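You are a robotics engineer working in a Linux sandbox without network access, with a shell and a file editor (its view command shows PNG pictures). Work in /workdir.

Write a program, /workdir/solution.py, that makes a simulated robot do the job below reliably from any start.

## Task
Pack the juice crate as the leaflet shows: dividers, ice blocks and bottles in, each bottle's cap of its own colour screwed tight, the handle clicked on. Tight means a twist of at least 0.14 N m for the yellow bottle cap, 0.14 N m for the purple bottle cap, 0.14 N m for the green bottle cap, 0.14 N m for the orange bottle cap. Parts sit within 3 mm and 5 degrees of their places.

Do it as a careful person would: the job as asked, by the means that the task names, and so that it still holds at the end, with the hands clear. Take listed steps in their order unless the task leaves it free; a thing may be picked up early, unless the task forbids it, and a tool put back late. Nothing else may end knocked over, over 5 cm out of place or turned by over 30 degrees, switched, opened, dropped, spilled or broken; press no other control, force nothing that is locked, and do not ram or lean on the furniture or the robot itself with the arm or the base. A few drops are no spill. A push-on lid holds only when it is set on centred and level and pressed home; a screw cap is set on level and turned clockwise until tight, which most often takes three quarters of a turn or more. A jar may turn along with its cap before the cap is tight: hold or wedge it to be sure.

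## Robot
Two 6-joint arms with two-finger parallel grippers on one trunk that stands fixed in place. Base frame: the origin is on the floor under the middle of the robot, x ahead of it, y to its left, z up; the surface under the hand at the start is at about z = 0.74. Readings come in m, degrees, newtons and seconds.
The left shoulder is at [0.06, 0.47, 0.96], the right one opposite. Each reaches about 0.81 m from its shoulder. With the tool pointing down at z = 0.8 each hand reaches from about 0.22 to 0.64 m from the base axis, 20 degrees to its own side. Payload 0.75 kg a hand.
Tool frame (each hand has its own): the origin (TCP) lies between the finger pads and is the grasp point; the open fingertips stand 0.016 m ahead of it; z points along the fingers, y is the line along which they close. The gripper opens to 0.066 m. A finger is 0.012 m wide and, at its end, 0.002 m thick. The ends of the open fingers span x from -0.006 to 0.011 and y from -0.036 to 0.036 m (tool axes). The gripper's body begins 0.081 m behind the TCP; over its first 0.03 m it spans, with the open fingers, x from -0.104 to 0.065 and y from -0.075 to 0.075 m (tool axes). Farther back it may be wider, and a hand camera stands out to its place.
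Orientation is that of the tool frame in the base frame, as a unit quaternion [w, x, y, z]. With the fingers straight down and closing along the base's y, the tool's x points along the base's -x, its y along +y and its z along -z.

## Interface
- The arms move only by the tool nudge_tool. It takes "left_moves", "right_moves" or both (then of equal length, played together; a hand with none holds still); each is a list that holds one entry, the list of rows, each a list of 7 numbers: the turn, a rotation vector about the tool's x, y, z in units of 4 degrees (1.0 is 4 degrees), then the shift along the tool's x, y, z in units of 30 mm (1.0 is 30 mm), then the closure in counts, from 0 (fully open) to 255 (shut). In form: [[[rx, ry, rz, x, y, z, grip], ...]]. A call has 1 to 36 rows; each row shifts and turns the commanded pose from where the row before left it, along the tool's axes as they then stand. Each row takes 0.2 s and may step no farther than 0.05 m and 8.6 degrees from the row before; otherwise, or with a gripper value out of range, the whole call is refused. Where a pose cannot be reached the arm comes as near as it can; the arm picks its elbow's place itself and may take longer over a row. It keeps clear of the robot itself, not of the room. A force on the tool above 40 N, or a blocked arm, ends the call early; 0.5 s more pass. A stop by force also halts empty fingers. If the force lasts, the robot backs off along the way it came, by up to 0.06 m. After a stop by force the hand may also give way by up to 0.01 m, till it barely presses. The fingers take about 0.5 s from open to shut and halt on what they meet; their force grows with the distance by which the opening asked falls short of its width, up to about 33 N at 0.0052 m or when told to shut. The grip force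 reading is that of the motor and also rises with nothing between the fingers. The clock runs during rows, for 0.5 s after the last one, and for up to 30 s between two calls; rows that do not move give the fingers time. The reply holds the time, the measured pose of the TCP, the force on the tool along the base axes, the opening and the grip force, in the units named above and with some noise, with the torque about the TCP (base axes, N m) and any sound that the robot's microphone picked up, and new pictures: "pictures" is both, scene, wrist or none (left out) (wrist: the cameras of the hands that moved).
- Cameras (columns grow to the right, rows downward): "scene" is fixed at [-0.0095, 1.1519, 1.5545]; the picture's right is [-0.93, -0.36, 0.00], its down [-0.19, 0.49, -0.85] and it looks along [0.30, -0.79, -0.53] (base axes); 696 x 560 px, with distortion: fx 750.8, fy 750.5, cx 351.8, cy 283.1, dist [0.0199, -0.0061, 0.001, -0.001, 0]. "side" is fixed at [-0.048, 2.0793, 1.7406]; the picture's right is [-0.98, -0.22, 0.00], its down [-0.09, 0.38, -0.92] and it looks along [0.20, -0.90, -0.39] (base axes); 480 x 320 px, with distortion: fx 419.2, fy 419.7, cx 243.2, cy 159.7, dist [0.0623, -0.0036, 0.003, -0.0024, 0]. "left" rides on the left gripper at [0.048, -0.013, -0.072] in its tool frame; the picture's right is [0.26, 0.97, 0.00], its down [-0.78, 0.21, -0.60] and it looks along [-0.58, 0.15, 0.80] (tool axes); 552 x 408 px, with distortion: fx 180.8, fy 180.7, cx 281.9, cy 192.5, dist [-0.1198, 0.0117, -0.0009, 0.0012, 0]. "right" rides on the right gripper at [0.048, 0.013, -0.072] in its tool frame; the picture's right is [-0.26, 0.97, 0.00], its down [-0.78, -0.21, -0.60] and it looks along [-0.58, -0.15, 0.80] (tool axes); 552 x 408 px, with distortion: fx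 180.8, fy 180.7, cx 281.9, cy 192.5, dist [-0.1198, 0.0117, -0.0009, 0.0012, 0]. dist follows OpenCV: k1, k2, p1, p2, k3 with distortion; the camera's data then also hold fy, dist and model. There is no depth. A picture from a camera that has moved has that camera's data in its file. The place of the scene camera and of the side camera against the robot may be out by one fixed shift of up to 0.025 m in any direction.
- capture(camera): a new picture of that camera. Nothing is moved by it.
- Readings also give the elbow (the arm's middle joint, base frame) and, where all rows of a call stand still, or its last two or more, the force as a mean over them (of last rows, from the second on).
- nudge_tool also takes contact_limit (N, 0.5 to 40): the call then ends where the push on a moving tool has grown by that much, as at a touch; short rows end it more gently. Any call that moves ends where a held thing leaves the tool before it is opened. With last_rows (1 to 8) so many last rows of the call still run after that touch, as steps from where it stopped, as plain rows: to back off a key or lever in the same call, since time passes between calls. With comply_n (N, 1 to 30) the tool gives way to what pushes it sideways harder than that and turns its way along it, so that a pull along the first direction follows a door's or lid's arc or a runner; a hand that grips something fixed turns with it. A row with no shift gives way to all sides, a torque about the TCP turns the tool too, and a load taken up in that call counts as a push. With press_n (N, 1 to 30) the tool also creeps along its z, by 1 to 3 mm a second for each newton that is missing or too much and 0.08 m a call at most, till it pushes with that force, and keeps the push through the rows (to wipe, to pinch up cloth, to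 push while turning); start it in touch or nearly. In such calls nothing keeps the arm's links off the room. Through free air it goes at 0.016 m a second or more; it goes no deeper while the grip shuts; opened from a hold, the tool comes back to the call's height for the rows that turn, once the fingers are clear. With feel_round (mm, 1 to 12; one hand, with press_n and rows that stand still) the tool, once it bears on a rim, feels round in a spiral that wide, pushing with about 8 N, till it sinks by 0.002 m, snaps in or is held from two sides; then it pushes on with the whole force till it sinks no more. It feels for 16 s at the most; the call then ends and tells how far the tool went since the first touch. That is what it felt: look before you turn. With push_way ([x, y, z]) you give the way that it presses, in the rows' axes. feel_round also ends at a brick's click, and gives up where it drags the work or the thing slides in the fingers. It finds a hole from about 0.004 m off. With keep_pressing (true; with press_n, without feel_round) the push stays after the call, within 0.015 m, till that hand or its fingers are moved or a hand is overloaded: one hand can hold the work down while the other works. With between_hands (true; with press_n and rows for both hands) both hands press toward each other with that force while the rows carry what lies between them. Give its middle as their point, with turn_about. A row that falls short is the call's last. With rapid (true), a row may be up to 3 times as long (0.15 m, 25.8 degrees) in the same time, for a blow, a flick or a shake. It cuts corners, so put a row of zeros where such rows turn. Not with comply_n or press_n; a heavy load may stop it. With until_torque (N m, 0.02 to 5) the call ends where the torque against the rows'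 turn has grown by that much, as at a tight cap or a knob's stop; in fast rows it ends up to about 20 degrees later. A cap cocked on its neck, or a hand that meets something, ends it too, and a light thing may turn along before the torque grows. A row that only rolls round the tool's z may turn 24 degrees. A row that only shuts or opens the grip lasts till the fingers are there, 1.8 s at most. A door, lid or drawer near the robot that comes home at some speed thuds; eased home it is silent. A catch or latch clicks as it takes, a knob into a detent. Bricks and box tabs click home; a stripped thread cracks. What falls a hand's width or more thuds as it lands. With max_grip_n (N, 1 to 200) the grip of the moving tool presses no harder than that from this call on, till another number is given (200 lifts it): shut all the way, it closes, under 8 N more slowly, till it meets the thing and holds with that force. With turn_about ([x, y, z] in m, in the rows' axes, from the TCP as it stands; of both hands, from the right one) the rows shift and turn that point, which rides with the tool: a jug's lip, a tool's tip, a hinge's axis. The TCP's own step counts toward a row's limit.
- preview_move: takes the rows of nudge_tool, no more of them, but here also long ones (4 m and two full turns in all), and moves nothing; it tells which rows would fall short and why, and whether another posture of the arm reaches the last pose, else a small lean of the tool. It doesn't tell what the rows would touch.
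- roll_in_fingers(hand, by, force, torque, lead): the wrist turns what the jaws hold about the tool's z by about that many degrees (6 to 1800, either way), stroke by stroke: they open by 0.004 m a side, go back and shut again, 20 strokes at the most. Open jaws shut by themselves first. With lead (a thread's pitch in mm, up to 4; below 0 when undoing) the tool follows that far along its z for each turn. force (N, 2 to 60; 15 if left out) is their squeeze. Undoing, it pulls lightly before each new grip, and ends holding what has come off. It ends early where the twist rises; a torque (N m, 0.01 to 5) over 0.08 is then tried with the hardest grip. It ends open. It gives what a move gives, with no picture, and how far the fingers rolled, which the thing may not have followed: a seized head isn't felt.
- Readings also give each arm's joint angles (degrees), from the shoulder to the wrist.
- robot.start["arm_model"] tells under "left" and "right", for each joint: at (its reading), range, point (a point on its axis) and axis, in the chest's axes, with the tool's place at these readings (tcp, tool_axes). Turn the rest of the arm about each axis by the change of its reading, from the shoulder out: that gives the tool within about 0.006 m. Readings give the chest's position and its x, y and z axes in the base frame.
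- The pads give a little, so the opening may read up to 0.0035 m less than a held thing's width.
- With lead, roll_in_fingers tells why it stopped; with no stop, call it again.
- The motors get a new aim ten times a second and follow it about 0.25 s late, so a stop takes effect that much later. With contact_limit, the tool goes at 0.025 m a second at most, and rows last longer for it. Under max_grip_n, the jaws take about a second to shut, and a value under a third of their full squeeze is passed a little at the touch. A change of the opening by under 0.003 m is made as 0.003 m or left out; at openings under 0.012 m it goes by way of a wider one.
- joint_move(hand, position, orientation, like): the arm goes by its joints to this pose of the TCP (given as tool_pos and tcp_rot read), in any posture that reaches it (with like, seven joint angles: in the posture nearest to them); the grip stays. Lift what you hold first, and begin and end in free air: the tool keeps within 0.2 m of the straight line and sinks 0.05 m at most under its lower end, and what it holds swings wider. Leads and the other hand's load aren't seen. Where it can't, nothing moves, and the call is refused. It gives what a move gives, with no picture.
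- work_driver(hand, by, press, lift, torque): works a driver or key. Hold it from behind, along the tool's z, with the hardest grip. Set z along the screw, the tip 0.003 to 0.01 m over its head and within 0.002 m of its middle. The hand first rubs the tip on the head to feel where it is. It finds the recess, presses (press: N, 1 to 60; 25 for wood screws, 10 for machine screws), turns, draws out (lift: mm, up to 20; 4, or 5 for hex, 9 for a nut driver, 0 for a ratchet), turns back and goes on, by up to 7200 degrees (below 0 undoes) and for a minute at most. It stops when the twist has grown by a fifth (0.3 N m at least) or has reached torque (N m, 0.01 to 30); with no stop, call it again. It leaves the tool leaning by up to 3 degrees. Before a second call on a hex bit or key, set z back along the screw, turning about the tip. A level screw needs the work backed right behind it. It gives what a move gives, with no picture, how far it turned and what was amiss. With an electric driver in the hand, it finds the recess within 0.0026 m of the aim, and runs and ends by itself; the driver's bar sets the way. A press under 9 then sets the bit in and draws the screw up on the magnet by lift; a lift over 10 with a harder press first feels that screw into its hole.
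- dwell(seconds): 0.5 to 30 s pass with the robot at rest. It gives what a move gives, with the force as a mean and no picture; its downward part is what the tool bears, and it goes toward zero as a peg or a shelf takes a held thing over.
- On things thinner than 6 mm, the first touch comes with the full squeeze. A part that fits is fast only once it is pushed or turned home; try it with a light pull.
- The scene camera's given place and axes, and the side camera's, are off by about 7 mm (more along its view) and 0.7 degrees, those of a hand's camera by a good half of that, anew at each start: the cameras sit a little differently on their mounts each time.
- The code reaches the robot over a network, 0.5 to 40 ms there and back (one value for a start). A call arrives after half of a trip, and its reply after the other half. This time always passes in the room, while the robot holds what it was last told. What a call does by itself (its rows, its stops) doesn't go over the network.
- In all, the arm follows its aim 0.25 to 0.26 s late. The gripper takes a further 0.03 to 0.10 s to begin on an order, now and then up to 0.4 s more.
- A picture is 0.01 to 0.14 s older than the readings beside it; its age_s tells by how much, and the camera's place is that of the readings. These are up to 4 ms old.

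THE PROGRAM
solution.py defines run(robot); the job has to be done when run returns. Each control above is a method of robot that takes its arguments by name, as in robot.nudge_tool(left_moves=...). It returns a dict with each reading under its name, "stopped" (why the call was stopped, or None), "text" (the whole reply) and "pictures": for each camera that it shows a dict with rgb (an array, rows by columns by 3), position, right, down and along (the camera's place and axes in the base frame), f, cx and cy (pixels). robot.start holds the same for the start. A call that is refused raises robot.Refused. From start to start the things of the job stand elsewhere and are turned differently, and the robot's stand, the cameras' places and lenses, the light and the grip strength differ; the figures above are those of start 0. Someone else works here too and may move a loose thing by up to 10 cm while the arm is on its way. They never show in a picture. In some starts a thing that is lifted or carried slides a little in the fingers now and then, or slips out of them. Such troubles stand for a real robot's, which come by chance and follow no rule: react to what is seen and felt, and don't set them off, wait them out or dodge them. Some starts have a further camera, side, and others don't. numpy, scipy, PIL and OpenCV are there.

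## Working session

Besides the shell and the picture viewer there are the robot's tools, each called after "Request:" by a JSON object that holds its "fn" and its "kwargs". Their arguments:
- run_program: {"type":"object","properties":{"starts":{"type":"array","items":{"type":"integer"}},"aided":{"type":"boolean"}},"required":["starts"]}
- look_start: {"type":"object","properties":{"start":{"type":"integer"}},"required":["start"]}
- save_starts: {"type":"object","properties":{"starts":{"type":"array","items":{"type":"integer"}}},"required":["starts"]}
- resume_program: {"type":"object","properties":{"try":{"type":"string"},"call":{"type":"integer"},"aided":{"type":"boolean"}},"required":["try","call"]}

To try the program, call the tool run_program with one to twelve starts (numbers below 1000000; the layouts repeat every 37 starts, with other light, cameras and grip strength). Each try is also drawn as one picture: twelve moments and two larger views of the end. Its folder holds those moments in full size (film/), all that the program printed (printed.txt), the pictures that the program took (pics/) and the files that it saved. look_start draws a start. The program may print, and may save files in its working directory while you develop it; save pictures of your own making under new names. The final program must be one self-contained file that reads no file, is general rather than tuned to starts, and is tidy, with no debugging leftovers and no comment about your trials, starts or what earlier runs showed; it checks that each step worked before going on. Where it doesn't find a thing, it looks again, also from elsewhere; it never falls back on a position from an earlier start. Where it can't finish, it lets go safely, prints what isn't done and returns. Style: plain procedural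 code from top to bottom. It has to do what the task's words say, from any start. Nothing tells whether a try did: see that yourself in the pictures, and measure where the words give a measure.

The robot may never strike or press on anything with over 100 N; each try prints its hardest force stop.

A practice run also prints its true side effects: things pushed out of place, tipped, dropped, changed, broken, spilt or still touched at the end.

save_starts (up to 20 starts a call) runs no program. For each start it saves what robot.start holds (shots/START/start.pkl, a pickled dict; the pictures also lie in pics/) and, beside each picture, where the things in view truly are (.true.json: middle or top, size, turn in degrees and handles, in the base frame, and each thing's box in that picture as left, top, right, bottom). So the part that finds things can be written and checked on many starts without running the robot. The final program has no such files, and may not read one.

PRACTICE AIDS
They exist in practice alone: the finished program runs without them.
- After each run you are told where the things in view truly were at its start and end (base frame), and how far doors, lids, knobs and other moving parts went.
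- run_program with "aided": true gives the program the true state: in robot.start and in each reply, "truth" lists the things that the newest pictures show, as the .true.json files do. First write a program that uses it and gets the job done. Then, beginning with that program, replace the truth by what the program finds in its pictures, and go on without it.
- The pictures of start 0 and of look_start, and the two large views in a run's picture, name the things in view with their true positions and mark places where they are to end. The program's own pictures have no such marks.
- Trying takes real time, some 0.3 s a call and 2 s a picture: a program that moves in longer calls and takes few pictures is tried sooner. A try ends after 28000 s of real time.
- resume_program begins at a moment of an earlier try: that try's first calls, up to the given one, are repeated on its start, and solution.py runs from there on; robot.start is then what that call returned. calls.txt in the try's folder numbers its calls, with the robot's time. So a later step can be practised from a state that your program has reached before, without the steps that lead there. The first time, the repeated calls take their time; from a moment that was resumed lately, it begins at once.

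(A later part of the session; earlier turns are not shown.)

```bash
cd /workdir/dev; cat src/25_things.py
```

```text
# ---------------------------------------------------------------- the parts and what is known of them

# For each kind: the turn after which it looks the same, its mass, and the upright blocks that the hands keep
# clear of (x, y, half length, half width, corner radius and top, in millimetres).
KINDS = dict(
    crate=dict(period=180, mass=0.45, blocks=[(0, -59.6, 93, 5, 0, 66), (0, 59.6, 93, 5, 0, 66),
                                              (-88, 0, 5, 64, 0, 66), (88, 0, 5, 64, 0, 66),
                                              (-104, 0, 11, 14, 0, 80), (104, 0, 11, 14, 0, 80)]),
    rack=dict(period=360, mass=0.15, blocks=[(0, 0, 50, 62, 0, 22)]),
    short=dict(period=180, mass=0.02, blocks=[(0, 0, 58, 2.5, 0, 58)]),
    long=dict(period=180, mass=0.03, blocks=[(0, 0, 86.5, 2.5, 0, 58)]),
    ice=dict(period=90, mass=0.18, blocks=[(0, 0, 23.5, 23.5, 10, 97), (0, 0, 8, 8, 8, 104)]),
    bottle=dict(period=90, mass=0.22, blocks=[(0, 0, 24, 24, 9, 98), (0, 0, 16, 16, 16, 122)]),
    cap=dict(period=10, mass=0.005, blocks=[(0, 0, 20, 20, 20, 16)]),
    handle=dict(period=180, mass=0.08, blocks=[(0, 0, 116, 11, 0, 128)]))
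JUICES = ('green', 'yellow', 'purple', 'orange')

# The leaflet's plan, in the crate's frame, and the heights of a cap over the foot of its bottle.
FLOOR, RIM = 0.008, 0.066
CELLS = dict(green=(-0.057, 0.0285), orange=(0.057, 0.0285), yellow=(-0.057, -0.0285), purple=(0.057, -0.0285))
CAP_SET_ON, CAP_HOME = 0.1132, 0.1072

NEW_PLACE = spread((0, 0, 8), (25, 25, 0))
LOOSE = spread((0, 0, 2), (3, 3, 0))
RESTING = spread((0, 0, 0.15), (0.15, 0.15, 0))
STANDING = spread((2, 2, 6), (8, 8, 6))
NESTED = spread((1, 1, 2), (2.5, 2.5, 1.5))
IN_CELL = spread((0.4, 0.4, 2), (1.5, 1.5, 0.6))
TUMBLED = spread(6, 5)
IN_RACK = spread((1.5, 0.2, 0.4), (1.5, 0.4, 0.2))


def add_part(name, kind, solids):
    start = len(WORLD['covariance'])
    WORLD['covariance'] = block_diag(WORLD['covariance'], np.zeros((6, 6)))
    THINGS[name] = dict(KINDS[kind], name=name, kind=kind, shape=shape(solids), columns=slice(start, start + 6),
                        slopes=np.eye(6), parent=None, local=None, pose=None, wander=RESTING, lost=False,
                        seat=None, home=None, support=0, expected=0)
    return THINGS[name]


def add_parts():
    add_part('crate', 'crate', crate_solids())
    rack = add_part('rack', 'rack', rack_solids())
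    for name, kind, offset, solids in (
            ('first short divider', 'short', -0.042, divider_solids((-58, -3.1, 3.1, 58), (0, 29))),
            ('second short divider', 'short', 0, divider_solids((-58, -3.1, 3.1, 58), (0, 29))),
            ('long divider', 'long', 0.042, divider_solids((-86.6, -31.6, -25.4, 25.4, 31.6, 86.6), (29, 58)))):
        divider = add_part(name, kind, solids)
        divider.update(parent=rack, local=pose((0, offset, 0.006)), slot=pose((0, offset, 0.006)), wander=IN_RACK / 25)
        loosen(divider, IN_RACK)
    for name in ('first ice block', 'second ice block'):
        add_part(name, 'ice', ice_solids())
    for colour in JUICES:
        add_part(colour + ' bottle', 'bottle', bottle_solids(colour))
    add_part('handle', 'handle', handle_solids())
    for colour in JUICES:
        add_part(colour + ' cap', 'cap', [cylinder(19.6, (0, 15.7), colour, steps=8)])


def outline(thing):
    """Some hundred points on a thing, in its own frame."""
    points = thing['shape']['points']
    return points[np.unique(np.round(points / 0.012), axis=0, return_index=True)[1]]


def known():
    return [thing for thing in THINGS.values() if thing['pose'] is not None]


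def lineage(node):
    """A thing or a hand, and all that it rides on."""
    return [node] + lineage(node['parent']) if node else []


def rides_on(thing, carrier):
    return any(node is carrier for node in lineage(thing))


def is_lost(thing):
    return thing['pose'] is None or any(node.get('lost') for node in lineage(thing))


def has_fallen(thing):
    return thing['parent'] is None and tilt_of(thing['pose']) > 8


def grounded(thing, where):
    """The nearest pose in which a thing rests flat on the table: on its foot, its head or a side."""
    axis, points = where[:3, np.abs(where[2, :3]).argmax()], thing['shape']['points']
    pivot = pose(apply(where, (0, 0, 0) if tilt_of(where) < 45 else points.mean(0)))
    tipping = Rotation.align_vectors([UP * np.sign(axis[2])], [axis])[0].as_matrix()
    flat = pivot @ pose(rotation=tipping) @ inverse(pivot) @ where
    return raised(flat, TABLE - apply(flat, points)[:, 2].min())


def level(covariance, where):
    """A covariance about the axes of the table, told for a thing at a pose."""
    return respread(covariance, pose(rotation=where[:3, :3]))


def looseness(thing):
    """How a loose thing may have shifted and turned. One that has fallen may lean on something."""
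    return level(LOOSE, thing['pose']) + has_fallen(thing) * TUMBLED / 12


def located(node):
    if 'joints' in node:
        return node['pose']
    base = located(node['parent']) if node['parent'] else np.eye(4)
    return None if base is None or node['local'] is None else base @ node['local']


def refresh():
    for hand in HANDS.values():
        hand['pose'] = true_tool(hand, hand['joints'])
    for thing in THINGS.values():
        thing['pose'] = located(thing)


def loosen(thing, covariance):
    WORLD['covariance'][thing['columns'], thing['columns']] += covariance


def put(thing, where, parent, covariance, wander=RESTING):
    """Give a thing a new pose, on the table or riding on a parent."""
    thing.update(parent=parent, local=inverse(parent['pose']) @ where if parent else where, wander=wander, lost=False)
    WORLD['covariance'][thing['columns']] = 0
    WORLD['covariance'][:, thing['columns']] = 0
    loosen(thing, covariance)
    refresh()


def lose(thing):
    """Keep no more of a thing's pose than where to begin looking for it."""
    put(thing, upright(thing['pose']), None, NEW_PLACE)
    thing.update(lost=True, seat=None)


# ---------------------------------------------------------------- measuring

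def fit(view, things, scenery, nodes, prior):
    """Shift the nodes (hands and things), within their joint covariance, till the edges of the things match the
    picture. Gives the new covariance, and notes for each thing how much of its outline was found."""
    ends = np.cumsum([node['slopes'].shape[1] for node in nodes])
    columns = {id(node): slice(end - node['slopes'].shape[1], end) for node, end in zip(nodes, ends)}

    def rows_for(thing, points, slopes):
        rows = np.zeros((len(points), len(prior)))
        for sign, first in ((1, thing), (-1, view['hand'])):
            for node in lineage(first):
                if id(node) in columns:
                    rotation, origin = node['pose'][:3, :3], node['pose'][:3, 3]
                    levers = np.c_[np.cross(points - origin, slopes) @ rotation, slopes @ rotation]
                    rows[:, columns[id(node)]] += sign * levers @ node['slopes']
        return rows

    shown = []
    for thing in things:
        thing.update(support=0, expected=0, sharpness=0, filled=0)
        edges = visible_edges(view, thing, scenery)
        if edges:
            points = apply(thing['pose'], thing['shape']['points'][edges['index']])
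            rows = rows_for(thing, points, edges['across'] * view['f']
                            / np.linalg.norm(points - view['camera'][:3, 3], axis=1, keepdims=True))
            doubt = np.sqrt(np.mean(np.sum(rows @ prior * rows, 1)) + 1e-9)
            shown.append(dict(thing=thing, edges=edges, search=np.clip(3 * doubt, 3, 25)))
    moved, posterior, matches, rounds = np.zeros(len(prior)), prior, [], 2
    while shown and rounds:
        matches = [find_edges(view, item['thing'], item['edges'], item['search']) for item in shown]
        for scale in (0.6, 0.35, 0.25):
            system, pull = np.zeros_like(prior), np.zeros(len(prior))
            for match in matches:
                errors, points, slopes = edge_errors(view, match)
                rows = rows_for(match['thing'], points, slopes)
                weights = match['weight'] / (1 + (errors / scale / match['search']) ** 2) ** 2 * 3 / match['search']
                system += rows.T @ (rows * weights[:, None])
                pull -= rows.T @ (errors * weights)
            posterior = np.linalg.solve(np.eye(len(prior)) + prior @ system, prior)
            step = posterior @ (system @ moved + pull) - moved
            moved += step
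            for node in nodes:
                if 'joints' in node:
                    node['errors'] += step[columns[id(node)]]
                    node['pose'] = true_tool(node, node['joints'])
                elif node['local'] is not None:
                    node['local'] = node['local'] @ twisted(step[columns[id(node)]])
            for thing in things:
                thing['pose'] = located(thing)
            if view['hand']:
                view['camera'] = view['hand']['pose'] @ view['hand']['mount']
        rounds -= all(item['search'] == 3 for item in shown)
        for item in shown:
            if item['search'] > 3:
                item['edges'] = visible_edges(view, item['thing'], scenery) or item['edges']
            item['search'] = max(3, item['search'] * 0.6)
    for match in matches:
        errors = np.where(match['weight'] > 0, np.abs(edge_errors(view, match)[0]), 9)
        shares = match['counts'] / max(match['counts'].sum(), 1e-6)
        match['thing'].update(expected=match['counts'].sum(), support=shares @ (errors < 1.2),
                              sharpness=shares @ ramp(errors, 1.2, 0), filled=shares @ match['filled'])
    note_matches(view, matches)
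    return (posterior + posterior.T) / 2


def stand_in(model, where):
    return dict(shape=model, local=where, pose=where, parent=None, slopes=np.eye(6))


def told_camera(picture):
    axes = Rotation.from_matrix(np.c_[picture['right'], picture['down'], picture['along']])
    return pose(picture['position'], axes.as_matrix())


def find_tint(picture):
    """The colour cast of a camera, from the grey of the table."""
    view = develop(picture, np.ones(3), told_camera(picture))
    plan = GRID[40:95, 70:250].reshape(-1, 2)
    pixels, shown = project(view, np.c_[plan, np.full(len(plan), TABLE)])
    colours = sample(cv2.blur(view['rgb'], (5, 5)), pixels[None, shown & (pixels[:, 1] < 130)])[0] + 1
    shares = colours / colours.mean(1, keepdims=True)
    tint = np.median(shares, 0)
    for share in (70, 50, 40):
        distances = np.linalg.norm(shares - tint, axis=1)
        tint = np.median(shares[distances <= np.percentile(distances, share)], 0)
    return tint


def find_mount(hand, reply):
    """Where a camera really sits on its hand, from the outline of the fingers, and how well that outline fits."""
    picture = reply['pictures'][hand['name']]
    told = inverse(read_tool(hand, reply)) @ told_camera(picture)
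    view = develop(picture, hand['tint'], told)
    fingers = stand_in(shape(finger_solids(hand['width']), 0.0012), np.eye(4))
    edges = visible_edges(view, fingers, [fingers])
    points, across = fingers['shape']['points'][edges['index']], edges['across'] * 0.0012
    shifts = np.stack(np.meshgrid(*[np.arange(-10, 10.1, 2) * 1e-3] * 3), -1).reshape(-1, 1, 3)
    light = np.log(cv2.GaussianBlur(view['hsv'][2], (0, 0), 1.5) + 20)
    sides = []
    for side in (-across, across):
        pixels, inside = project(view, (points + side + shifts).reshape(-1, 3))
        shades = sample(light, pixels.reshape(len(shifts), -1, 2))
        sides.append(np.where(inside.reshape(shades.shape), shades, np.nan))
    best = np.nan_to_num(np.clip(sides[1] - sides[0], -0.5, 0.5)).mean(1).argmax()
    fingers = stand_in(fingers['shape'], pose(shifts[best, 0]))
    for _ in range(2):
        fit(view, [fingers], [fingers], [fingers], respread(spread(0.8, 1.5), inverse(told)))
    return inverse(fingers['pose']) @ told, fingers['support']


def view_of(hand, reply):
    view = develop(reply['pictures'][hand['name']], hand['tint'], hand['pose'] @ hand['mount'])
    view['free'] = ~silhouette(view, [stand_in(shape(finger_solids(hand['width'])), hand['pose'])], 3)
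    view['free'][312:] = False
    for other in HANDS.values():
        if other is not hand:
            view['free'] &= ~silhouette(view, [stand_in(shape(hand_solids(other['width'])), other['pose'])], 4)
    view.update(hand=hand, joints=hand['joints'])
    return view


def measure(view):
    """Bring the hand and all known things into line with a picture."""
    for hand in HANDS.values():
        hand['slopes'] = error_slopes(hand)
    for thing in known():
        loosen(thing, thing['wander'])
    things = [thing for thing in known() if not is_lost(thing)]
    WORLD['covariance'] = fit(view, things, things, [*HANDS.values(), *THINGS.values()], WORLD['covariance'])
    refresh()


def seen(thing):
    """Whether the last picture showed a thing where it is thought to be."""
    return thing['expected'] > 6 and thing['support'] > 0.5


def missed(thing):
    """Whether the last picture should have shown a thing, and did not."""
    return thing['expected'] > 12 and thing['support'] < 0.3 and thing['filled'] < 0.45


# ---------------------------------------------------------------- finding things

CELL = 0.005
GRID = np.stack(np.meshgrid(np.arange(0.12, 0.82, CELL), np.arange(-0.8, 0.75, CELL), indexing='ij'), -1)


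def assembly(thing):
    """The shape of a thing with all that rides on it."""
    solids = []
    for part in THINGS.values():
        if rides_on(part, thing):
            frame = np.eye(4)
            for node in lineage(part)[:-len(lineage(thing))]:
                frame = node['local'] @ frame
            solids += [placed(solid, frame) for solid in part['shape']['solids']]
    return shape(solids)


def colour_plan(views, frees, colour, height):
    """A plan of the table at a height: above zero where the pictures show the colour, below where they do not."""
    points = np.c_[GRID.reshape(-1, 2), np.full(GRID.size // 2, TABLE + height)]
    total, count = np.zeros((2, *GRID.shape[:2]), np.float32)
    for view, free in zip(views, frees):
        pixels, shown = in_sight(view, points, free)
        shown = (shown & (np.linalg.norm(points - view['camera'][:3, 3], axis=1) < 0.6)).reshape(total.shape)
        total += (sample(colour_map(view, colour), pixels.reshape(GRID.shape)) - 0.3) * shown
        count += shown
    return cv2.GaussianBlur(total / np.maximum(count, 1), (0, 0), 0.6)


def likely_places(model, period, views, others, near):
    """The few poses on the table at which the colours of a model agree best with the pictures."""
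    frees = [view['free'] & ~silhouette(view, others, 2) for view in views]
    fine = np.arange(-0.1375, 0.138, CELL / 2)
    section = np.stack(np.meshgrid(fine, fine, indexing='ij'), -1)
    yaws = np.arange(-period / 2, period / 2, 10) + (0 if near is None else yaw_of(near))
    scores, total = np.zeros((len(yaws), *GRID.shape[:2]), np.float32), 0
    for height in np.array([0.12, 0.42, 0.68, 0.92]) * model['points'][:, 2].max():
        for colour in sorted({solid['colour'] for solid in model['solids']} & set(COLOURS)):
            inside = np.zeros(section.shape[:2], np.uint8)
            for solid in model['solids']:
                if solid['colour'] == colour:
                    sides = section @ solid['normals'][:, :2].T + height * solid['normals'][:, 2]
                    inside[np.all(sides < solid['offsets'], -1)] = 1
            if not inside.any():
                continue
            hull = cv2.fillConvexPoly(0 * inside, cv2.convexHull(cv2.findNonZero(inside)), 1)
            around = cv2.dilate(hull, np.ones((15, 15))) - cv2.dilate(hull, np.ones((5, 5)))
            stencil = (inside / inside.sum() - 0.5 * around / around.sum()).astype(np.float32)
            plan = colour_plan(views, frees, colour, height)
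            for i, yaw in enumerate(yaws):
                spin = cv2.getRotationMatrix2D(((len(fine) - 1) / 2,) * 2, float(yaw), 1)
                turned = cv2.warpAffine(stencil, spin, stencil.shape)
                scores[i] += cv2.filter2D(plan, -1, 4 * cv2.blur(turned, (2, 2))[1::2, 1::2])
            total += 1
    best, places = scores.max(0) / total, []
    if near is not None and len(views) == 1:
        best[np.linalg.norm(GRID - near[:2, 3], axis=-1) > 0.2] = 0
    while best.max() > 0.17 and len(places) < 4:
        cell = np.unravel_index(best.argmax(), best.shape)
        places.append(standing(*GRID[cell], yaws[scores[(slice(None), *cell)].argmax()]))
        best[np.linalg.norm(GRID - GRID[cell], axis=-1) < 0.03] = 0
    return places


def second_opinion(thing, view, starts, prior):
    """Fit a thing on its own, from several poses, and give the fit that is sharpest."""
    others = [other for other in known() if other is not thing and not is_lost(other)]
    trials = [stand_in(thing['shape'], start) for start in starts]
    for trial in trials:
        fit(dict(view, hand=None), [trial], others + [trial], [trial], prior)
    return max(trials, key=lambda trial: trial['sharpness'])


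def coloured_body(thing):
    """Points on the solids that have a thing's main colour."""
    solids = thing['shape']['solids']
    return outline(dict(shape=shape([solid for solid in solids if solid['colour'] == solids[0]['colour']])))


def upended(thing):
    """The change of pose that puts a thing's foot where the top of its coloured body was."""
    return pose((0, 0, coloured_body(thing)[:, 2].max()), turn(ACROSS, 180))


def shows_hollow(cap, view):
    """Whether a picture looks into a cap where its top should be: it is dark within the rim."""
    rings = np.array([[turn(UP, angle) @ (radius, 0, 0.0157) for angle in range(0, 360, 10)]
                      for radius in (0.011, 0.018)])
    within, rim = (sample(view['hsv'][2], project(view, apply(cap['pose'], ring))[0][None]) for ring in rings)
    facing = unit(view['camera'][:3, 3] - cap['pose'][:3, 3]) @ cap['pose'][:3, 2]
    note('hollow', np.median(within / (rim + 1)), facing)
    return seen(cap) and facing > 0.4 and np.median(within / (rim + 1)) < 0.78


def is_reversed(thing, where, views):
    """Whether pictures show a fallen bottle or ice block the other way round: its foot has no white middle."""
    votes = 0
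    for view, (way, end) in product(views, ((1, where), (-1, where @ upended(thing)))):
        foot = apply(end, lattice(range(-8, 9, 4), range(-8, 9, 4), [0]))
        pixels, shown = in_sight(view, foot)
        if shown.all() and unit(foot.mean(0) - view['camera'][:3, 3]) @ end[:3, 2] > 0.25:
            plain = sample(colour_map(view, thing['shape']['solids'][0]['colour']), pixels[None]).mean()
            votes += way if plain > 0.7 else -way
    return thing['period'] == 90 and votes < 0


def recheck_turn(thing, view):
    """A loose thing may fit fairly well the wrong way round, and one with round corners at a wrong turn."""
    fallen = has_fallen(thing)
    if (thing['kind'] == 'cap' and thing['parent'] is None and shows_hollow(thing, view)
            or fallen and is_reversed(thing, thing['pose'], [view])):
        put(thing, thing['pose'] @ upended(thing), None, looseness(thing))
    if thing['period'] == 90:
        starts = [thing['pose'] @ standing(0, 0, yaw, 0) for yaw in ((0, 45) if fallen else (0, -18, 18, -36, 36))]
        best = second_opinion(thing, view, starts, spread((0.3, 0.3, 8), (2, 2, 0.5)) + fallen * TUMBLED / 4)
        if apart(best['pose'], thing['pose'])[1] > 3 and not (fallen and best['sharpness'] < thing['sharpness'] + 0.1):
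            note('turn rechecked', thing['name'], apart(best['pose'], thing['pose'])[1])
            put(thing, best['pose'], thing['parent'], looseness(thing))
            measure(view)


def colour_space(thing, views, others, points):
    """How well the pictures agree that the colour of a thing is at each of the points."""
    colour = thing['shape']['solids'][0]['colour']
    alike = [other for other in others if other['shape']['solids'][0]['colour'] == colour]
    total = np.zeros(len(points))
    for view in views:
        share = cv2.GaussianBlur(colour_map(view, colour), (0, 0), 1)
        votes = np.where(silhouette(view, others, 1), share, share - 2 * (1 - share)) * ~silhouette(view, alike, 1)
        pixels, shown = in_sight(view, points)
        columns, rows = np.round(pixels[shown]).astype(int).T
        total[shown] += votes[rows, columns]
    return total


def fullest_pose(space, corner, body, poses, steps):
    """Breed poses, by random steps in turn and shift, till a body fills a space best."""
    random = np.random.default_rng(0)
    for scale in 0.75 ** np.arange(10):
        cells = (carried(poses, body) - corner) / CELL
        scores = map_coordinates(space, cells.T, order=1, cval=space.min()).mean(0)
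        poses = np.tile(poses[np.argsort(-scores)[:100]], (30, 1, 1))
        twists = random.normal(0, scale, (2900, 6)) * steps
        poses[100:, :3, :3] = Rotation.from_rotvec(twists[:, :3]).as_matrix() @ poses[100:, :3, :3]
        poses[100:, :3, 3] += twists[:, 3:]
    return poses[0]


def tumbled_places(thing, views, others):
    """Poses near where a thing was lost at which it fills the space that shows its colour: lying on a side or on a
    round corner, or leaning. Each comes with what it rides on and a covariance."""
    size = np.array([100, 100, 40])
    corner = np.r_[thing['pose'][:2, 3] - size[:2] * CELL / 2, TABLE - 2 * CELL]
    cells = corner + np.indices(size).reshape(3, -1).T * CELL
    space = np.where(cells[:, 2] < TABLE - 0.001, -len(views), colour_space(thing, views, others, cells))
    body, random, count = coloured_body(thing)[::2], np.random.default_rng(0), 6000
    middle = (body.max(0) + body.min(0)) / 2
    body = 0.95 * (body - middle)
    found = []
    for flat in (True, False):
        angles = random.uniform(0, 360, (count, 3)) * (1, not flat, not flat) + (0, 90, 0)
        poses = np.tile(np.eye(4), (count, 1, 1))
        poses[:, :3, :3] = Rotation.from_euler('ZXZ', angles, degrees=True).as_matrix()
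        poses[:, :3, 3] = (cells[random.choice(np.argsort(space)[-600:], count)]
                           - np.einsum('nij,nj->ni', poses[:, :3, :3], random.choice(body, count)))
        if flat:
            poses[:, 2, 3] = TABLE + body[:, 1].max()
        steps = (0, 0, 0.2, 0.01, 0.01, 0) if flat else (0.2, 0.2, 0.2, 0.01, 0.01, 0.01)
        found.append(fullest_pose(space.reshape(size), corner, body, poses, steps) @ pose(-middle))
    lying, leaning = found
    places = [(lying, level(STANDING, lying)), (leaning, TUMBLED)]
    if thing['period'] == 90:
        places += [(raised(lying @ standing(0, 0, 45, 0), 0.006), TUMBLED), (leaning @ standing(0, 0, 45, 0), TUMBLED)]
    return [(place @ end, None, prior) for place, prior in places for end in (np.eye(4), upended(thing))]


def seats_for(thing):
    """The poses in the crate's frame where a thing may go."""
    if thing['kind'] == 'short':
        places, yaws = [(-0.0285, 0, FLOOR), (0.0285, 0, FLOOR)], (90, 270)
    elif thing['kind'] == 'ice':
        places, yaws = [(0, -0.0285, FLOOR), (0, 0.0285, FLOOR)], (0, 90, 180, 270)
    elif thing['kind'] == 'bottle':
        places, yaws = [(*CELLS[thing['name'].split()[0]], FLOOR)], (0, 90, 180, 270)
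    else:
        places, yaws = [(0, 0, RIM if thing['kind'] == 'handle' else FLOOR)], (0, 180)
    taken = [other['seat'][:3, 3] for other in known()
             if other is not thing and other['kind'] == thing['kind'] and other['seat'] is not None]
    return [pose(place, turn(UP, yaw)) for place in places for yaw in yaws
            if all(np.linalg.norm(other - place) > 0.02 for other in taken)]


def nests(thing, others):
    """The free seats that a thing may have fallen into: its pose there, what it rides on, and a covariance."""
    crate, places = THINGS['crate'], []
    if thing['kind'] in ('ice', 'bottle'):
        places = [(crate, pose((x, y, FLOOR))) for x in (-0.057, 0, 0.057) for y in (-0.0285, 0.0285)]
    elif thing['kind'] == 'cap':
        places = [(THINGS[thing['name'].replace('cap', 'bottle')], pose((0, 0, CAP_SET_ON)))]
    elif thing['kind'] in ('short', 'long', 'handle'):
        places = [(crate, seat) for seat in seats_for(thing)[::2]]
    if 'slot' in thing:
        places.append((THINGS['rack'], thing['slot']))
    return [(base['pose'] @ local, base, NESTED) for base, local in places if not is_lost(base)
            and all(other is base or apart(other['pose'], base['pose'] @ local)[0] > 0.02 for other in others)]


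def trial_fits(model, place, prior, views, others, count, share):
    """Fits of a model, from a pose, to each of so many of the nearest pictures that show a share of it."""
    trials = []
    for view in sorted(views, key=lambda view: np.linalg.norm(view['camera'][:3, 3] - place[:3, 3])):
        if len(trials) < count and in_sight(view, apply(place, model['points']))[1].mean() > share:
            trial = stand_in(model, place)
            fit(dict(view, hand=None), [trial], others + [trial], [trial], prior)
            if trial['expected'] > 6:
                trials.append(trial)
    return trials


def detect(thing, views):
    """Give a thing the pose that the pictures bear out best, if there is one. It takes several pictures to find
    a thing that has toppled, and a full view and a very good fit to rule that out in one."""
    model, near, needed = assembly(thing), thing['pose'], min(len(views), 2)
    others = [other for other in known() if not rides_on(other, thing) and not is_lost(other)]
    places = [(place, None, STANDING) for place in likely_places(model, thing['period'], views, others, near)]
    may_topple = near is not None and thing['kind'] not in ('crate', 'rack')
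    if may_topple:
        places += nests(thing, others)
    if may_topple and needed > 1:
        places += tumbled_places(thing, views, others)
    best, (best_worth, share) = None, (0.75, 0.9) if may_topple and needed == 1 else (0.55, 0.6)
    for place, base, prior in places:
        trials = trial_fits(model, place, prior, views, others, 2 * needed, share)
        good = [trial for trial in trials if trial['support'] > 0.55 and tilt_of(inverse(place) @ trial['pose']) < 12
                and abs(trial['pose'][2, 3] - place[2, 3]) < 0.03]
        if len(good) >= needed:
            worth = (np.mean([trial['support'] for trial in trials]) + 0.05 * len(good) + 0.1 * bool(base)
                     - 0.1 * (prior is TUMBLED))
            where = place if base else good[0]['pose']
            if not base and prior is not TUMBLED:
                where = grounded(thing, where)
                prior = level(NEW_PLACE, where)
            if worth > best_worth and not (tilt_of(where) > 45 and is_reversed(thing, where, views)):
                best, best_worth = (where, base, prior), worth
    if best:
        put(thing, *best)
        note('found', thing['name'], thing['pose'][:3, 3] * 1e3, best[1] and best[1]['name'], best_worth, tilt_of(thing['pose']), 'was', near is not None and near[:2, 3] * 1e3)
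    return bool(best)
```

```bash
cd /workdir/dev; cat t53.py; echo ------; cat t48.py; echo -----; cat t26.py; echo ----; cat t50.py; echo ----; cat t51.py; echo; echo -----; cat t52.py; cat src/99_dev.py; cat build.sh
```

```text
import lib
from lib import *
G=lib.__dict__;G['note']=lambda *a:None
def trial(d,L,ck,i,colour,mode):
    h,t,w=pickle.load(open('%s/state_%d.pkl'%(d,ck),'rb'));HANDS.clear();THINGS.clear();HANDS.update(h);THINGS.update(t);R=Replay(L);WORLD.update(w,robot=R)
    for k in range(ck+1,i+1): take_in(L[k][2])
    hand=HANDS['left' if 'left_moves' in L[i][1] else 'right'];crate,b,cap=THINGS['crate'],THINGS[colour+' bottle'],THINGS[colour+' cap']
    if mode==0: loosen(b,IN_CELL)
    else:
        put(b,crate['pose']@upright(inverse(crate['pose'])@b['pose']@pose((0,0,0.12)),FLOOR),crate,spread((0.05,0.05,2),(1.5,1.5,0.15)))
        if mode==2: put(cap,b['pose']@pose((0,0,CAP_HOME)),b,spread((0.3,0.3,0),(0.15,0.15,0.4)))
    observe(hand,L[i][2],cap);T=L[i][2]['truth'];B=crate['pose']
    c=[x for x in T if x['name']=='juice crate'];t=[x for x in T if x['name'].endswith('juice bottle') and COL[x['name'].split()[0]]==colour]
    c,t=c[0],t[0];C=standing(*c['centre'][:2],yaw_of(B)+wrap(c['yaw']-yaw_of(B),180));e=apply(inverse(B),b['pose'][:3,3])-apply(inverse(C),t['centre']);e[2]=0
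    return np.r_[(hand['pose'][:3,:3].T@B[:3,:3]@e)[:2]*1e3,wrap(yaw_of(b['pose'])-t['yaw'],90),t['tilt'],cap['support']]
out=[];info=[]
for d in sorted(sum([glob.glob('/workdir/runs/%s_*'%b) for b in sys.argv[1:]],[])):
    L=load(d[14:]);N=[n.split() for n in open(d+'/notes.txt').read().splitlines() if ' square ' in n or ' STEP ' in n]
    for p,a in zip(N,N[1:]):
        if p[2]=='STEP' and 'straight' in p and a[2]=='square': out.append([trial(d,L,int(p[0]),int(a[0]),a[3],m) for m in range(3)]);info.append((d[14:],a[3]))
E=np.array(out);print(E.shape,'true tilts',E[...,3].max())
for m in range(3): print(m,'mean',E[:,m,:3].mean(0),'sd',E[:,m,:3].std(0),'worst',np.sort(np.linalg.norm(E[:,m,:2],axis=1))[-5:],'support',E[:,m,4].mean().round(2),E[:,m,4].min().round(2))
------
from lib import *
# crate, short, short, long, ice, ice, yellow, purple, green, orange, handle: x y (mm), turn
D={200:"356 6 -104;362 33 -14;349 -21 -14;355 6 -104;328 13 -104;384 -1 76;341 67 75;313 -42 164;397 54 -14;369 -56 75;356 6 -104",
201:"386 9 -97;390 36 -7;382 -19 -7;387 9 -97;359 12 172;415 4 -97;407 -49 171;422 61 -100;349 -41 -7;366 68 -9;386 9 -98",
202:"335 13 53;352 35 -37;318 -10 -37;336 12 -127;313 29 -37;359 -5 -36;324 -49 54;393 40 -128;278 -16 -125;346 74 -126;335 13 -127",
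203:"346 7 -118;359 32 152;333 -18 152;346 7 62;372 -6 62;321 19 62;345 -56 153;398 43 152;293 -28 -28;347 70 152;346 7 -118",
204:"354 9 -103;360 37 -13;348 -18 -13;354 9 -103;327 16 167;383 4 78;370 -51 78;394 59 -11;312 -39 -103;338 71 167;354 9 -103",
205:"351 12 -107;359 39 -17;343 -15 -17;351 12 -107;323 22 -16;378 5 -16;342 75 74;307 -35 -109;394 56 -107;361 -50 -19;351 12 -107",
206:"349 10 -109;358 37 -19;340 -16 -19;349 10 71;376 2 -108;322 19 71;358 -53 -19;395 57 161;303 -32 -108;340 73 159;349 10 -109",
207:"351 12 -116;364 37 -26;339 -14 154;352 11 -116;326 23 -25;378 -2 66;353 -52 153;402 51 66;302 -28 -114;350 74 -116;351 12 -116",
208:"353 20 -129;370 42 -39;335 -2 141;353 20 -129;331 38 -39;376 3 -39;341 -41 -129;413 46 51;296 -6 52;367 81 -38;353 20 -129",
209:"397 5 83;401 33 -7;393 -23 -7;396 5 -97;370 8 -97;427 1 -98;376 64 82;361 -49 172;434 55 -8;419 -55 -8;397 5 -97",
210:"357 3 -107;365 30 -17;349 -23 -17;356 4 -107;385 -5 -17;331 11 73;346 65 162;312 -42 -20;400 49 165;369 -59 71;357 3 -107",
211:"338 8 -105;345 35 -15;331 -19 -15;337 8 -105;311 14 -104;366 0 76;325 70 -105;295 -38 166;380 55 -102;351 -55 164;338 8 -105"}
S=np.array([(0,0),(.0285,0),(-.0285,0),(0,.0285),(0,-.0285)]+list(CELLS.values()));print(CELLS)
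for k,s in D.items():
    R=np.array([x.split() for x in s.split(';')],float);C=standing(*R[0,:2]*1e-3,R[0,2]);P=apply(inverse(C),np.c_[R[1:,:2]*1e-3,np.zeros(10)])[:,:2]
    d=np.linalg.norm(P[:,None]-S,axis=2).min(1)*1e3;a=np.abs([wrap(y-R[0,2],90) for y in R[1:,2]])
    print(k,'max %.1f mm %.0f deg'%(d.max(),a.max()),'Y P G O cells',[''.join('+' if v>0 else '-' for v in p) for p in P[5:9]])
ims=[]
for k in D:
    f=sorted(glob.glob('/workdir/runs/041_start%d/pics/*.png'%k))[-1];im=np.clip(cv2.imread(f)*1.4,0,255).astype(np.uint8)[:300,110:450];im=np.ascontiguousarray(im);cv2.putText(im,str(k),(4,16),0,0.6,(0,255,255),1);ims.append(im)
cv2.imwrite('/workdir/v/a.png',np.vstack([np.hstack(ims[i:i+4]) for i in range(0,12,4)]))
-----
from lib import *
# true end offsets from the last truth of aided runs
for d in sorted(glob.glob('/workdir/runs/%s*'%sys.argv[1])):
    L=pickle.load(open(d+'/log.pkl','rb'))
    T=[r['truth'] for _,_,r,_ in L if r.get('truth') and sum('juice' in x['name'] and 'leaflet' not in x['name'] for x in r['truth'])>=5][-1]
    c=[x for x in T if x['name']=='juice crate'][0];C=standing(*c['centre'][:2],c['yaw']);out=[]
    for x in T:
        n=x['name']
        if 'leaflet' in n or not ('ice' in n or 'divider' in n) or 'rack' in n or 'crate' in n: continue
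        p=apply(inverse(C),x['centre']);s=np.array([(0,0),(.0285,0),(-.0285,0),(0,.0285),(0,-.0285)]+list(CELLS.values()))
        out.append('%s %.1f/%.0f'%(n[:3],np.linalg.norm(s-p[:2],axis=1).min()*1e3,abs(wrap(x['yaw']-c['yaw'],90))))
    print(d[-7:],' '.join(out))
print(T[0])
----
from lib import *
# belief and truth of the bottles and blocks in the crate's frame, at the start of each late step
def table(d,verbose):
    L=pickle.load(open(d+'/log.pkl','rb'));N=open(d+'/notes.txt').read().splitlines()
    marks=[(int(n.split()[0]),' '.join(n.split()[3:])) for n in N if ' STEP ' in n and ('straight' in n or 'handle' in n)]+[(len(L)-2,'end')]
    S=np.array([(0,.0285),(0,-.0285)]+list(CELLS.values()));out=[]
    for i,name in marks:
        T={}
        for _,_,r,_ in L[i-8:i+1]:
            if r.get('truth') and sum('juice' in x['name'] and 'leaflet' not in x['name'] for x in r['truth'])>=5: T=r['truth']
        if not T: continue
        c=[x for x in T if x['name']=='juice crate'][0];st=L[i+1][3]['things'];B=st['crate']['pose'];C=standing(*c['centre'][:2],yaw_of(B)+wrap(c['yaw']-yaw_of(B),180));row=[]
        for n in [j+' bottle' for j in JUICES]+['first ice block','second ice block']:
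            b=apply(inverse(B),st[n]['pose'][:3,3])[:2];s=S[np.linalg.norm(S-b,axis=1).argmin()]
            t=min([apply(inverse(C),x['centre'])[:2] for x in T if x['name'].endswith(('bottle','block'))],key=lambda p:np.linalg.norm(p-s));row.append(np.r_[b-s,t-s]*1e3)
        out.append(row)
        if verbose: print('%-14s'%name[8:20],' | '.join('%4.1f %4.1f /%4.1f %4.1f'%tuple(x) for x in row))
    return np.array(out[-1])
table('/workdir/runs/039_start124',1)
E=np.array([table(d,0) for d in sorted(glob.glob('/workdir/runs/03[59]_*')) if '141' not in d])
print(E.shape,'belief rms',np.sqrt((E[...,:2]**2).sum(-1).mean(0)),'truth rms',np.sqrt((E[...,2:]**2).sum(-1).mean(0)),'diff rms',np.sqrt(((E[...,2:]-E[...,:2])**2).sum(-1).mean(0)))
print('belief mean',E[...,:2].mean(0).round(1).tolist());print('truth mean',E[...,2:].mean(0).round(1).tolist())
print('belief max',np.sort(np.linalg.norm(E[...,:2],axis=-1).ravel())[-8:],'truth max',np.sort(np.linalg.norm(E[...,2:],axis=-1).ravel())[-8:])
----
from lib import *
S=np.array([(0,.0285),(0,-.0285)]+list(CELLS.values()));rows=[];counts=[]
for d in sorted(sum([glob.glob('/workdir/runs/%s_*'%b) for b in sys.argv[1:]],[])):
    L=pickle.load(open(d+'/log.pkl','rb'));N=[n.split() for n in open(d+'/notes.txt').read().splitlines() if ' square ' in n or ' STEP ' in n]
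    def off(i,name):
        st=L[i+1][3]['things'];B=st['crate']['pose'];b=apply(inverse(B),st[name]['pose'][:3,3])[:2];s=S[np.linalg.norm(S-b,axis=1).argmin()]
        return B[:3,:3]@np.r_[b-s,0]*1e3,wrap(yaw_of(st[name]['pose'])-yaw_of(B),90)
    k=0
    for a,b in zip(N,N[1:]):
        if a[2]=='square' and b[2]=='STEP': counts.append(k);k=0
        if a[2]==b[2]=='square':
            k+=1;name=' '.join(a[3:6] if a[4]=='ice' else a[3:5]);i,j=int(a[0]),int(b[0]);h='left' if 'left_moves' in L[j][1] else 'right'
            g=[m for m in range(i+1,j) if 255 in [r[6] for r in L[m][1].get(h+'_moves',[[]])[0]]]
            R=L[g[0]+1][3]['hands'][h]['pose'];o0,y0=off(g[0]-1,name);o1,y1=off(j,name);cap=L[g[0]][3]['things'][name]['pose']
            e=[(R[:3,:3].T@(L[m+1][3]['hands'][h]['pose'][:3,3]-cap[:3,3]+o0*1e-3))[:2]*1e3 for m in (g[0]-1,g[0],g[-1],g[-1]+1)]
            rows.append(np.r_[a[4]=='ice',(R[:3,:3].T@o0)[:2],(R[:3,:3].T@o1)[:2],y0,y1,*e])
R=np.array(rows);print('rounds',np.bincount(counts))
for ice in (0,1):
    Q=R[R[:,0]==ice];print('ice' if ice else 'bottle',len(Q),'rms before',np.sqrt((Q[:,1:3]**2).mean(0)),'after',np.sqrt((Q[:,3:5]**2).mean(0)),'mean after',Q[:,3:5].mean(0),'yaw',np.sqrt((Q[:,5:7]**2).mean(0)))
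    for ax in (0,1):
        X=np.c_[Q[:,1+ax],Q[:,7+ax],Q[:,11+ax]-Q[:,9+ax]+Q[:,1+ax],np.ones(len(Q))];c=np.linalg.lstsq(X,Q[:,3+ax],rcond=None)[0]
        print('  axis','xy'[ax],'after = [before, hand before grip, move error, 1] .',c,'resid %.2f'%np.std(Q[:,3+ax]-X@c),'sd',X.std(0)[:3],'mean',X.mean(0)[:3])

-----
from lib import *
rows=[];info=[]
for d in sorted(sum([glob.glob('/workdir/runs/%s_*'%b) for b in sys.argv[1:]],[])):
    L=pickle.load(open(d+'/log.pkl','rb'));N=[n.split() for n in open(d+'/notes.txt').read().splitlines() if ' square ' in n or ' STEP ' in n]
    for p,a in zip(N,N[1:]):
        if p[2]=='STEP': step=p
        if a[2]!='square' or a[4]=='ice': continue
        i=int(a[0]);name=' '.join(a[3:5]);T=L[i][2].get('truth') or [];h='left' if 'left_moves' in L[i][1] else 'right';S=L[i+1][3];st=S['things'];B=st['crate']['pose']
        c=[x for x in T if x['name']=='juice crate'];t=[x for x in T if x['name'].endswith('juice bottle') and COL[x['name'].split()[0]]==a[3]]
        if not c or not t: continue
        c,t=c[0],t[0];C=standing(*c['centre'][:2],yaw_of(B)+wrap(c['yaw']-yaw_of(B),180));e=apply(inverse(B),st[name]['pose'][:3,3])-apply(inverse(C),t['centre']);e[2]=0
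        R=S['hands'][h]['pose'][:3,:3];s=np.sign(CELLS[a[3]]);cap=apply(inverse(st[name]['pose']),st[a[3]+' cap']['pose'][:3,3])
        rows.append(np.r_[(R.T@B[:3,:3]@e)[:2]*1e3,e[:2]*s*1e3,p[2]=='square','straight' in step,h=='left',float(a[-1]),tilt_of(st[name]['pose']),np.linalg.norm(cap[:2])*1e3,st['crate']['support']]);info.append((d[14:],i,name))
R=np.array(rows)
for n,m in (('after roll',(R[:,4]==0)&(R[:,5]==0)),('first check',(R[:,4]==0)&(R[:,5]==1)),('after squaring',R[:,4]==1),('left',R[:,6]==1),('right',R[:,6]==0)):
    print(n,m.sum(),'tool mean',R[m,:2].mean(0),'sd',R[m,:2].std(0),'| outward mean',R[m,2:4].mean(0))
for k in np.argsort(-np.linalg.norm(R[:,:2],axis=1))[:8]: print(info[k],R[k])
print('tilt',R[:,8].mean(),'cap off',R[:,9].mean())

# ---- development harness
import pickle, time, traceback, os
np.set_printoptions(precision=2, suppress=True, linewidth=220)
class Logged:
    def __init__(s, robot):
        s.robot = robot; s.Refused = robot.Refused; s.start = robot.start; s.log = [('start', {}, s.strip(robot.start), None)]; s.last = robot.start; s.t0 = time.time()
    def strip(s, r):
        r = dict(r)
        if r.get('pictures'): r['pictures'] = {k: dict(p, rgb=cv2.imencode('.png', p['rgb'])[1]) for k, p in r['pictures'].items() if k in ('left', 'right')}
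        return r
    def __getattr__(s, name):
        def call(**kw):
            state = snapshot()
            r = getattr(s.robot, name)(**kw); s.last = r
            s.log.append((name, kw, s.strip(r), state)); return r
        return call
def snapshot():
    return dict(hands={n: {k: np.copy(h[k]) for k in ('pose', 'errors', 'mount', 'tint', 'lead', 'joints', 'load') if k in h} for n, h in HANDS.items()},
                things={n: dict(pose=t['pose'], parent=t['parent'] and t['parent']['name'], support=t['support'], expected=t['expected'], lost=t['lost']) for n, t in THINGS.items()})
_notes = []
def note(*a):
    R = WORLD['robot']; _notes.append('%d %.0fs ' % (len(R.log) - 1, R.last['t']) + ' '.join(('%.3g' % x if isinstance(x, (float, np.floating)) else '[' + ' '.join('%.1f' % v if abs(x).max() > 1 else '%.2f' % v for v in x) + ']' if isinstance(x, np.ndarray) else str(x)) for x in a))
    open('notes.txt', 'a').write(_notes[-1] + '\n')
def force_of(hand): return np.array(WORLD['robot'].last[hand['name'] + '_force'])
def note_matches(view, matches): view['matches'] = matches
def checkpoint(name):
    pickle.dump((HANDS, THINGS, {k: v for k, v in WORLD.items() if k != 'robot'}), open('state_%s.pkl' % name, 'wb'))
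def restore(robot, path):
    h, t, w = pickle.load(open(path, 'rb')); HANDS.update(h); THINGS.update(t); WORLD.update(w, robot=robot); take_in(robot.start)
_follows = []; _follow = follow
def follow(hand, tools, picture=False, pause=0, touching=False, **options):
    before, lead = hand['joints'].copy(), hand['lead'].copy(); goals = arm_joints(hand, np.array(tools)); start = arm_joints(hand, hand['pose'])
    r = _follow(hand, tools, picture, pause, touching, **options)
    _follows.append(dict(hand=hand['name'], start=start, lead=lead, goals=goals, end=arm_joints(hand, hand['pose']), err=hand['pose'][:3, 3] - tools[-1][:3, 3], stopped=r['stopped'], touching=touching, limit=options.get('contact_limit'), load=hand['load'], call=len(WORLD['robot'].log) - 1))
    return r
_run = run
def run(robot):
    R = Logged(robot)
    try: _run(R)
    except Exception: print(traceback.format_exc()[-1500:])
    R.log.append(('end', {}, {}, snapshot()))
    print('calls', len(R.log), 'wall %.0f' % (time.time() - R.t0))
    pickle.dump(_follows, open('follows.pkl', 'wb'))
    pickle.dump(R.log, open('log.pkl', 'wb'))
#!/bin/bash
# usage: build.sh [test file]  -> /workdir/solution.py (development build)
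cd /workdir/dev; cat src/[1-8]*.py $1 src/99_dev.py > /workdir/solution.py; python -m py_compile /workdir/solution.py
```

```bash
cd /workdir/dev; cat src/30_arms.py; grep -n "HOVER *=\|HOVER,\? *[A-Z].*=" src/*.py
```

```text
# ---------------------------------------------------------------- the arms

LINKS = (((0, 0, 0), UP), ((0, 0, 0), ACROSS), ((0.06, 0, 0.3), ACROSS),
         ((0, 0, 0.3), UP), ((0, 0, 0), ACROSS), ((0, 0, 0), UP))
HAND_LENGTH = 0.1997
OPENING, FINGERTIP = 0.066, 0.016
LOWEST, HIGHEST = np.array([[-150, -95, 30, -130, 8, -170], [150, 69.5, 165, 130, 120, 170]])
SAG = np.array([0, -0.9, -0.5, 0, -0.3, 0])               # how far each joint's aim lies from where it rests
PLAY = np.array([0.15, 0.75, 0.42, 0.12, 0.18, 0.22])       # how far friction holds it back, either way
LINK_MASSES = ((0.8, 1, (0.02, 0, 0.2)), (0.7, 2, (0, 0, 0.15)), (0.9, 5, (-0.01, 0, 0.1)))

# An arm's errors: joint offsets, give under its own weight and under a load, the places of its shoulder and its
# tool, and a passing rest that holds only near the present posture.
PASSING = spread(0.15, 0.6)
ARM_SPREAD = block_diag(np.diag(np.square([1, 1.2, 1.2, 2.5, 2.5, 2.5, 0.1, 0.15, 0.4, 0.4, 0.15, 0.2, 0.6, 0.6])),
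                        spread(0.4, 3), spread((0.3, 0.3, 1), 1), PASSING)


def joint_frames(hand, joints):
    """The frames of the six joints and of the tool."""
    frames = [pose(hand['shoulder'])]
    for (offset, axis), angle in zip(LINKS, joints):
        frames.append(frames[-1] @ pose(offset, turn(axis, angle)))
    return frames[1:] + [frames[-1] @ pose((0, 0, HAND_LENGTH))]


def arm_joints(hand, tools):
    """The joint angles for tool poses, elbow up. Out of reach, the elbow comes out straight."""
    x, y, z = np.moveaxis(tools[..., :3, 3] - HAND_LENGTH * tools[..., :3, 2] - hand['shoulder'], -1, 0)
    upper, fore, kink = np.hypot(0.06, 0.3), 0.3, np.arctan2(0.06, 0.3)
    swing = np.arctan2(y, x)
    bend = np.arccos(np.clip((x * x + y * y + z * z - upper ** 2 - fore ** 2) / (2 * upper * fore), -1, 1))
    pitch = np.arctan2(np.hypot(x, y), z) - np.arctan2(fore * np.sin(bend), upper + fore * np.cos(bend)) + bend
    along = np.stack([np.cos(swing) * np.sin(pitch), np.sin(swing) * np.sin(pitch), np.cos(pitch)], -1)
    aside = np.stack([-np.sin(swing), np.cos(swing), 0 * swing], -1)
    wrist = np.stack([np.cross(aside, along), aside, along], -2) @ tools[..., :3, :3]
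    return np.degrees(np.stack([swing, pitch - bend - kink, bend + kink,
                                np.arctan2(wrist[..., 1, 2], wrist[..., 0, 2]),
                                np.arccos(np.clip(wrist[..., 2, 2], -1, 1)),
                                np.arctan2(wrist[..., 2, 1], -wrist[..., 2, 0])], -1))


def effort(hand, tools):
    """How awkward tool poses are for an arm: infinite where it cannot take them."""
    joints = arm_joints(hand, tools)
    cost = (3 * ramp(joints[..., 2], 70, 30) ** 2 + 2 * ramp(joints[..., 4], 35, 10) ** 2
            + 2 * ramp(joints[..., 2], 135, 165) ** 2 + 2 * ramp(np.abs(joints[..., 5]), 110, 170) ** 2
            + 2 * ramp(joints[..., 1], 62, 70) ** 2 + (joints[..., 3] / 100) ** 2)
    return np.where(np.all((joints > LOWEST) & (joints < HIGHEST), -1), cost, np.inf)


def weight_torques(frames, masses):
    """The torques that masses (kg, joint, place on its link) put on the four joints that bear them."""
    torques = np.zeros(6)
    for mass, link, place in masses:
        for joint in range(1, min(link, 4) + 1):
            arm = apply(frames[link], place) - frames[joint][:3, 3]
            axis = frames[joint][:3, :3] @ LINKS[joint][1]
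            torques[joint] += 9.81 * mass * (arm[0] * axis[1] - arm[1] * axis[0])
    return torques[1:5]


def true_tools(hand, joints, error_sets):
    """Where the tool really is at these joint readings, for each set of errors."""
    frames = joint_frames(hand, joints)
    own = weight_torques(frames, LINK_MASSES)
    load = weight_torques(frames, [(hand['load'], 6, (0, 0, 0))])
    shoulder, tools = pose(hand['shoulder']), []
    for errors in error_sets:
        angles = joints + errors[:6]
        angles[1:5] += errors[6:10] * own + errors[10:14] * load
        tools.append(shoulder @ twisted(errors[14:20]) @ inverse(shoulder) @ joint_frames(hand, angles)[-1]
                     @ twisted(errors[20:26] + errors[26:]))
    return tools


def true_tool(hand, joints):
    return true_tools(hand, joints, [hand['errors']])[0]


def error_slopes(hand):
    """How the true tool pose changes with each of the arm's errors."""
    tools = true_tools(hand, hand['joints'], hand['errors'] + 1e-5 * np.eye(len(hand['errors'])))
    changes = inverse(hand['pose']) @ np.array(tools)
    return np.c_[rotvec(changes[:, :3, :3]), changes[:, :3, 3]].T / 1e-5


def read_tool(hand, reply):
    w, x, y, z = reply[hand['name'] + '_tcp_rot']
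    return pose(reply[hand['name'] + '_tool_pos'], Rotation.from_quat([x, y, z, w]).as_matrix())


def drift(hand, before):
    """Forget an arm's passing error by as much as it has moved."""
    stays = np.exp(-np.linalg.norm(hand['joints'] - before) / 40)
    passing = slice(hand['columns'].stop - 6, hand['columns'].stop)
    hand['errors'][-6:] *= stays
    WORLD['covariance'][passing] *= stays
    WORLD['covariance'][:, passing] *= stays
    WORLD['covariance'][passing, passing] += (1 - stays ** 2) * PASSING
    refresh()


def take_in(reply):
    """Note the readings of a reply."""
    WORLD['snapped'] |= 'snap' in reply.get('heard', '')
    for hand in HANDS.values():
        before, hand['joints'] = hand['joints'], arm_joints(hand, read_tool(hand, reply))
        hand['width'] = reply[hand['name'] + '_width']
        drift(hand, before)
    return reply


def nudge(hand, steps, picture=False, **options):
    """Play steps, which are twists in the tool's frame, with the grip as it is asked for."""
    closure = float(np.clip(255 * (1 - hand['opening'] / OPENING), 0, 255))
    rows = []
    for step in steps:
        count = 1 + int(max(np.linalg.norm(step[3:]) / 0.048, np.degrees(np.linalg.norm(step[:3])) / 8.4))
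        for part in range(count):
            shift = twisted(step * part / count)[:3, :3].T @ step[3:]
            rows.append([*(np.degrees(step[:3]) / 4 / count).tolist(), *(shift / 0.03 / count).tolist(), closure])
    while True:
        now, rows = rows[:36], rows[36:]
        shots = dict(pictures='wrist') if picture and not rows else {}
        reply = take_in(WORLD['robot'].nudge_tool(**{hand['name'] + '_moves': [now]}, **shots, **options))
        if reply['stopped'] or not rows:
            return reply


def rest(rows):
    return [np.zeros(6)] * rows


def follow(hand, tools, picture=False, pause=0, touching=False, **options):
    """Take the tool through true poses. Each joint's aim leads it by its friction, so that it keeps to the way.
    While the tool is touching something, what it falls short by is a push, which the next call takes back."""
    goals = arm_joints(hand, np.array(tools))
    last = goals[-1].copy()
    for _ in range(3):
        last += wrap(goals[-1] - arm_joints(hand, true_tool(hand, last)))
    first = wrap(hand['joints'] - arm_joints(hand, hand['pose']))
    goals += first + np.linspace(0, 1, len(goals) + 1)[1:, None] * (last - goals[-1] - first)
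    joints, lead, steps = hand['joints'], hand['lead'], []
    aim = joint_frames(hand, joints + SAG + lead)[-1]
    for goal in goals:
        lead = np.clip(lead + 4 * (goal - joints), -PLAY, PLAY)
        joints, before, aim = goal, aim, joint_frames(hand, goal + SAG + lead)[-1]
        steps.append(twist_of(inverse(before) @ aim))
    reply = nudge(hand, steps + rest(pause), picture, **options)
    lead = 0 * lead if reply['stopped'] else lead + joints - hand['joints']
    hand['lead'] = lead if touching else np.clip(lead, -PLAY, PLAY)
    return reply


def line(start, end, stride=0.03, spins=0):
    """Poses along a straight line. They turn about the vertical the short way, or with whole spins more."""
    change = end[:3, :3] @ start[:3, :3].T
    yaw = np.degrees(np.arctan2(change[1, 0] - change[0, 1], change[0, 0] + change[1, 1]))
    lean = np.degrees(rotvec(turn(UP, -yaw) @ change))
    yaw += 360 * spins
    way = end[:3, 3] - start[:3, 3]
    count = 1 + int(max(np.linalg.norm(way) / stride, np.hypot(yaw, np.linalg.norm(lean)) / 7))
    return [pose(start[:3, 3] + share * way, turn(UP, share * yaw) @ turn(lean, share) @ start[:3, :3])
            for share in np.arange(1, count + 1) / count]


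def settle(hand, goal, tolerance=0.001, tries=4):
    """Trim the tool onto a pose that it is close to."""
    for _ in range(tries):
        distance, angle = apart(hand['pose'], goal)
        if distance < tolerance and angle < tolerance * 500:
            break
        follow(hand, line(hand['pose'], goal, 0.01), pause=1)


def roll(hand, **options):
    reply = take_in(WORLD['robot'].roll_in_fingers(hand=hand['name'], force=20, **options))
    hand['lead'] = np.zeros(6)
    return reply


def set_grip(hand, opening, picture=False):
    hand['opening'] = opening
    return nudge(hand, rest(2), picture)

src/50_plan.py:189:HOVER = 0.045
```

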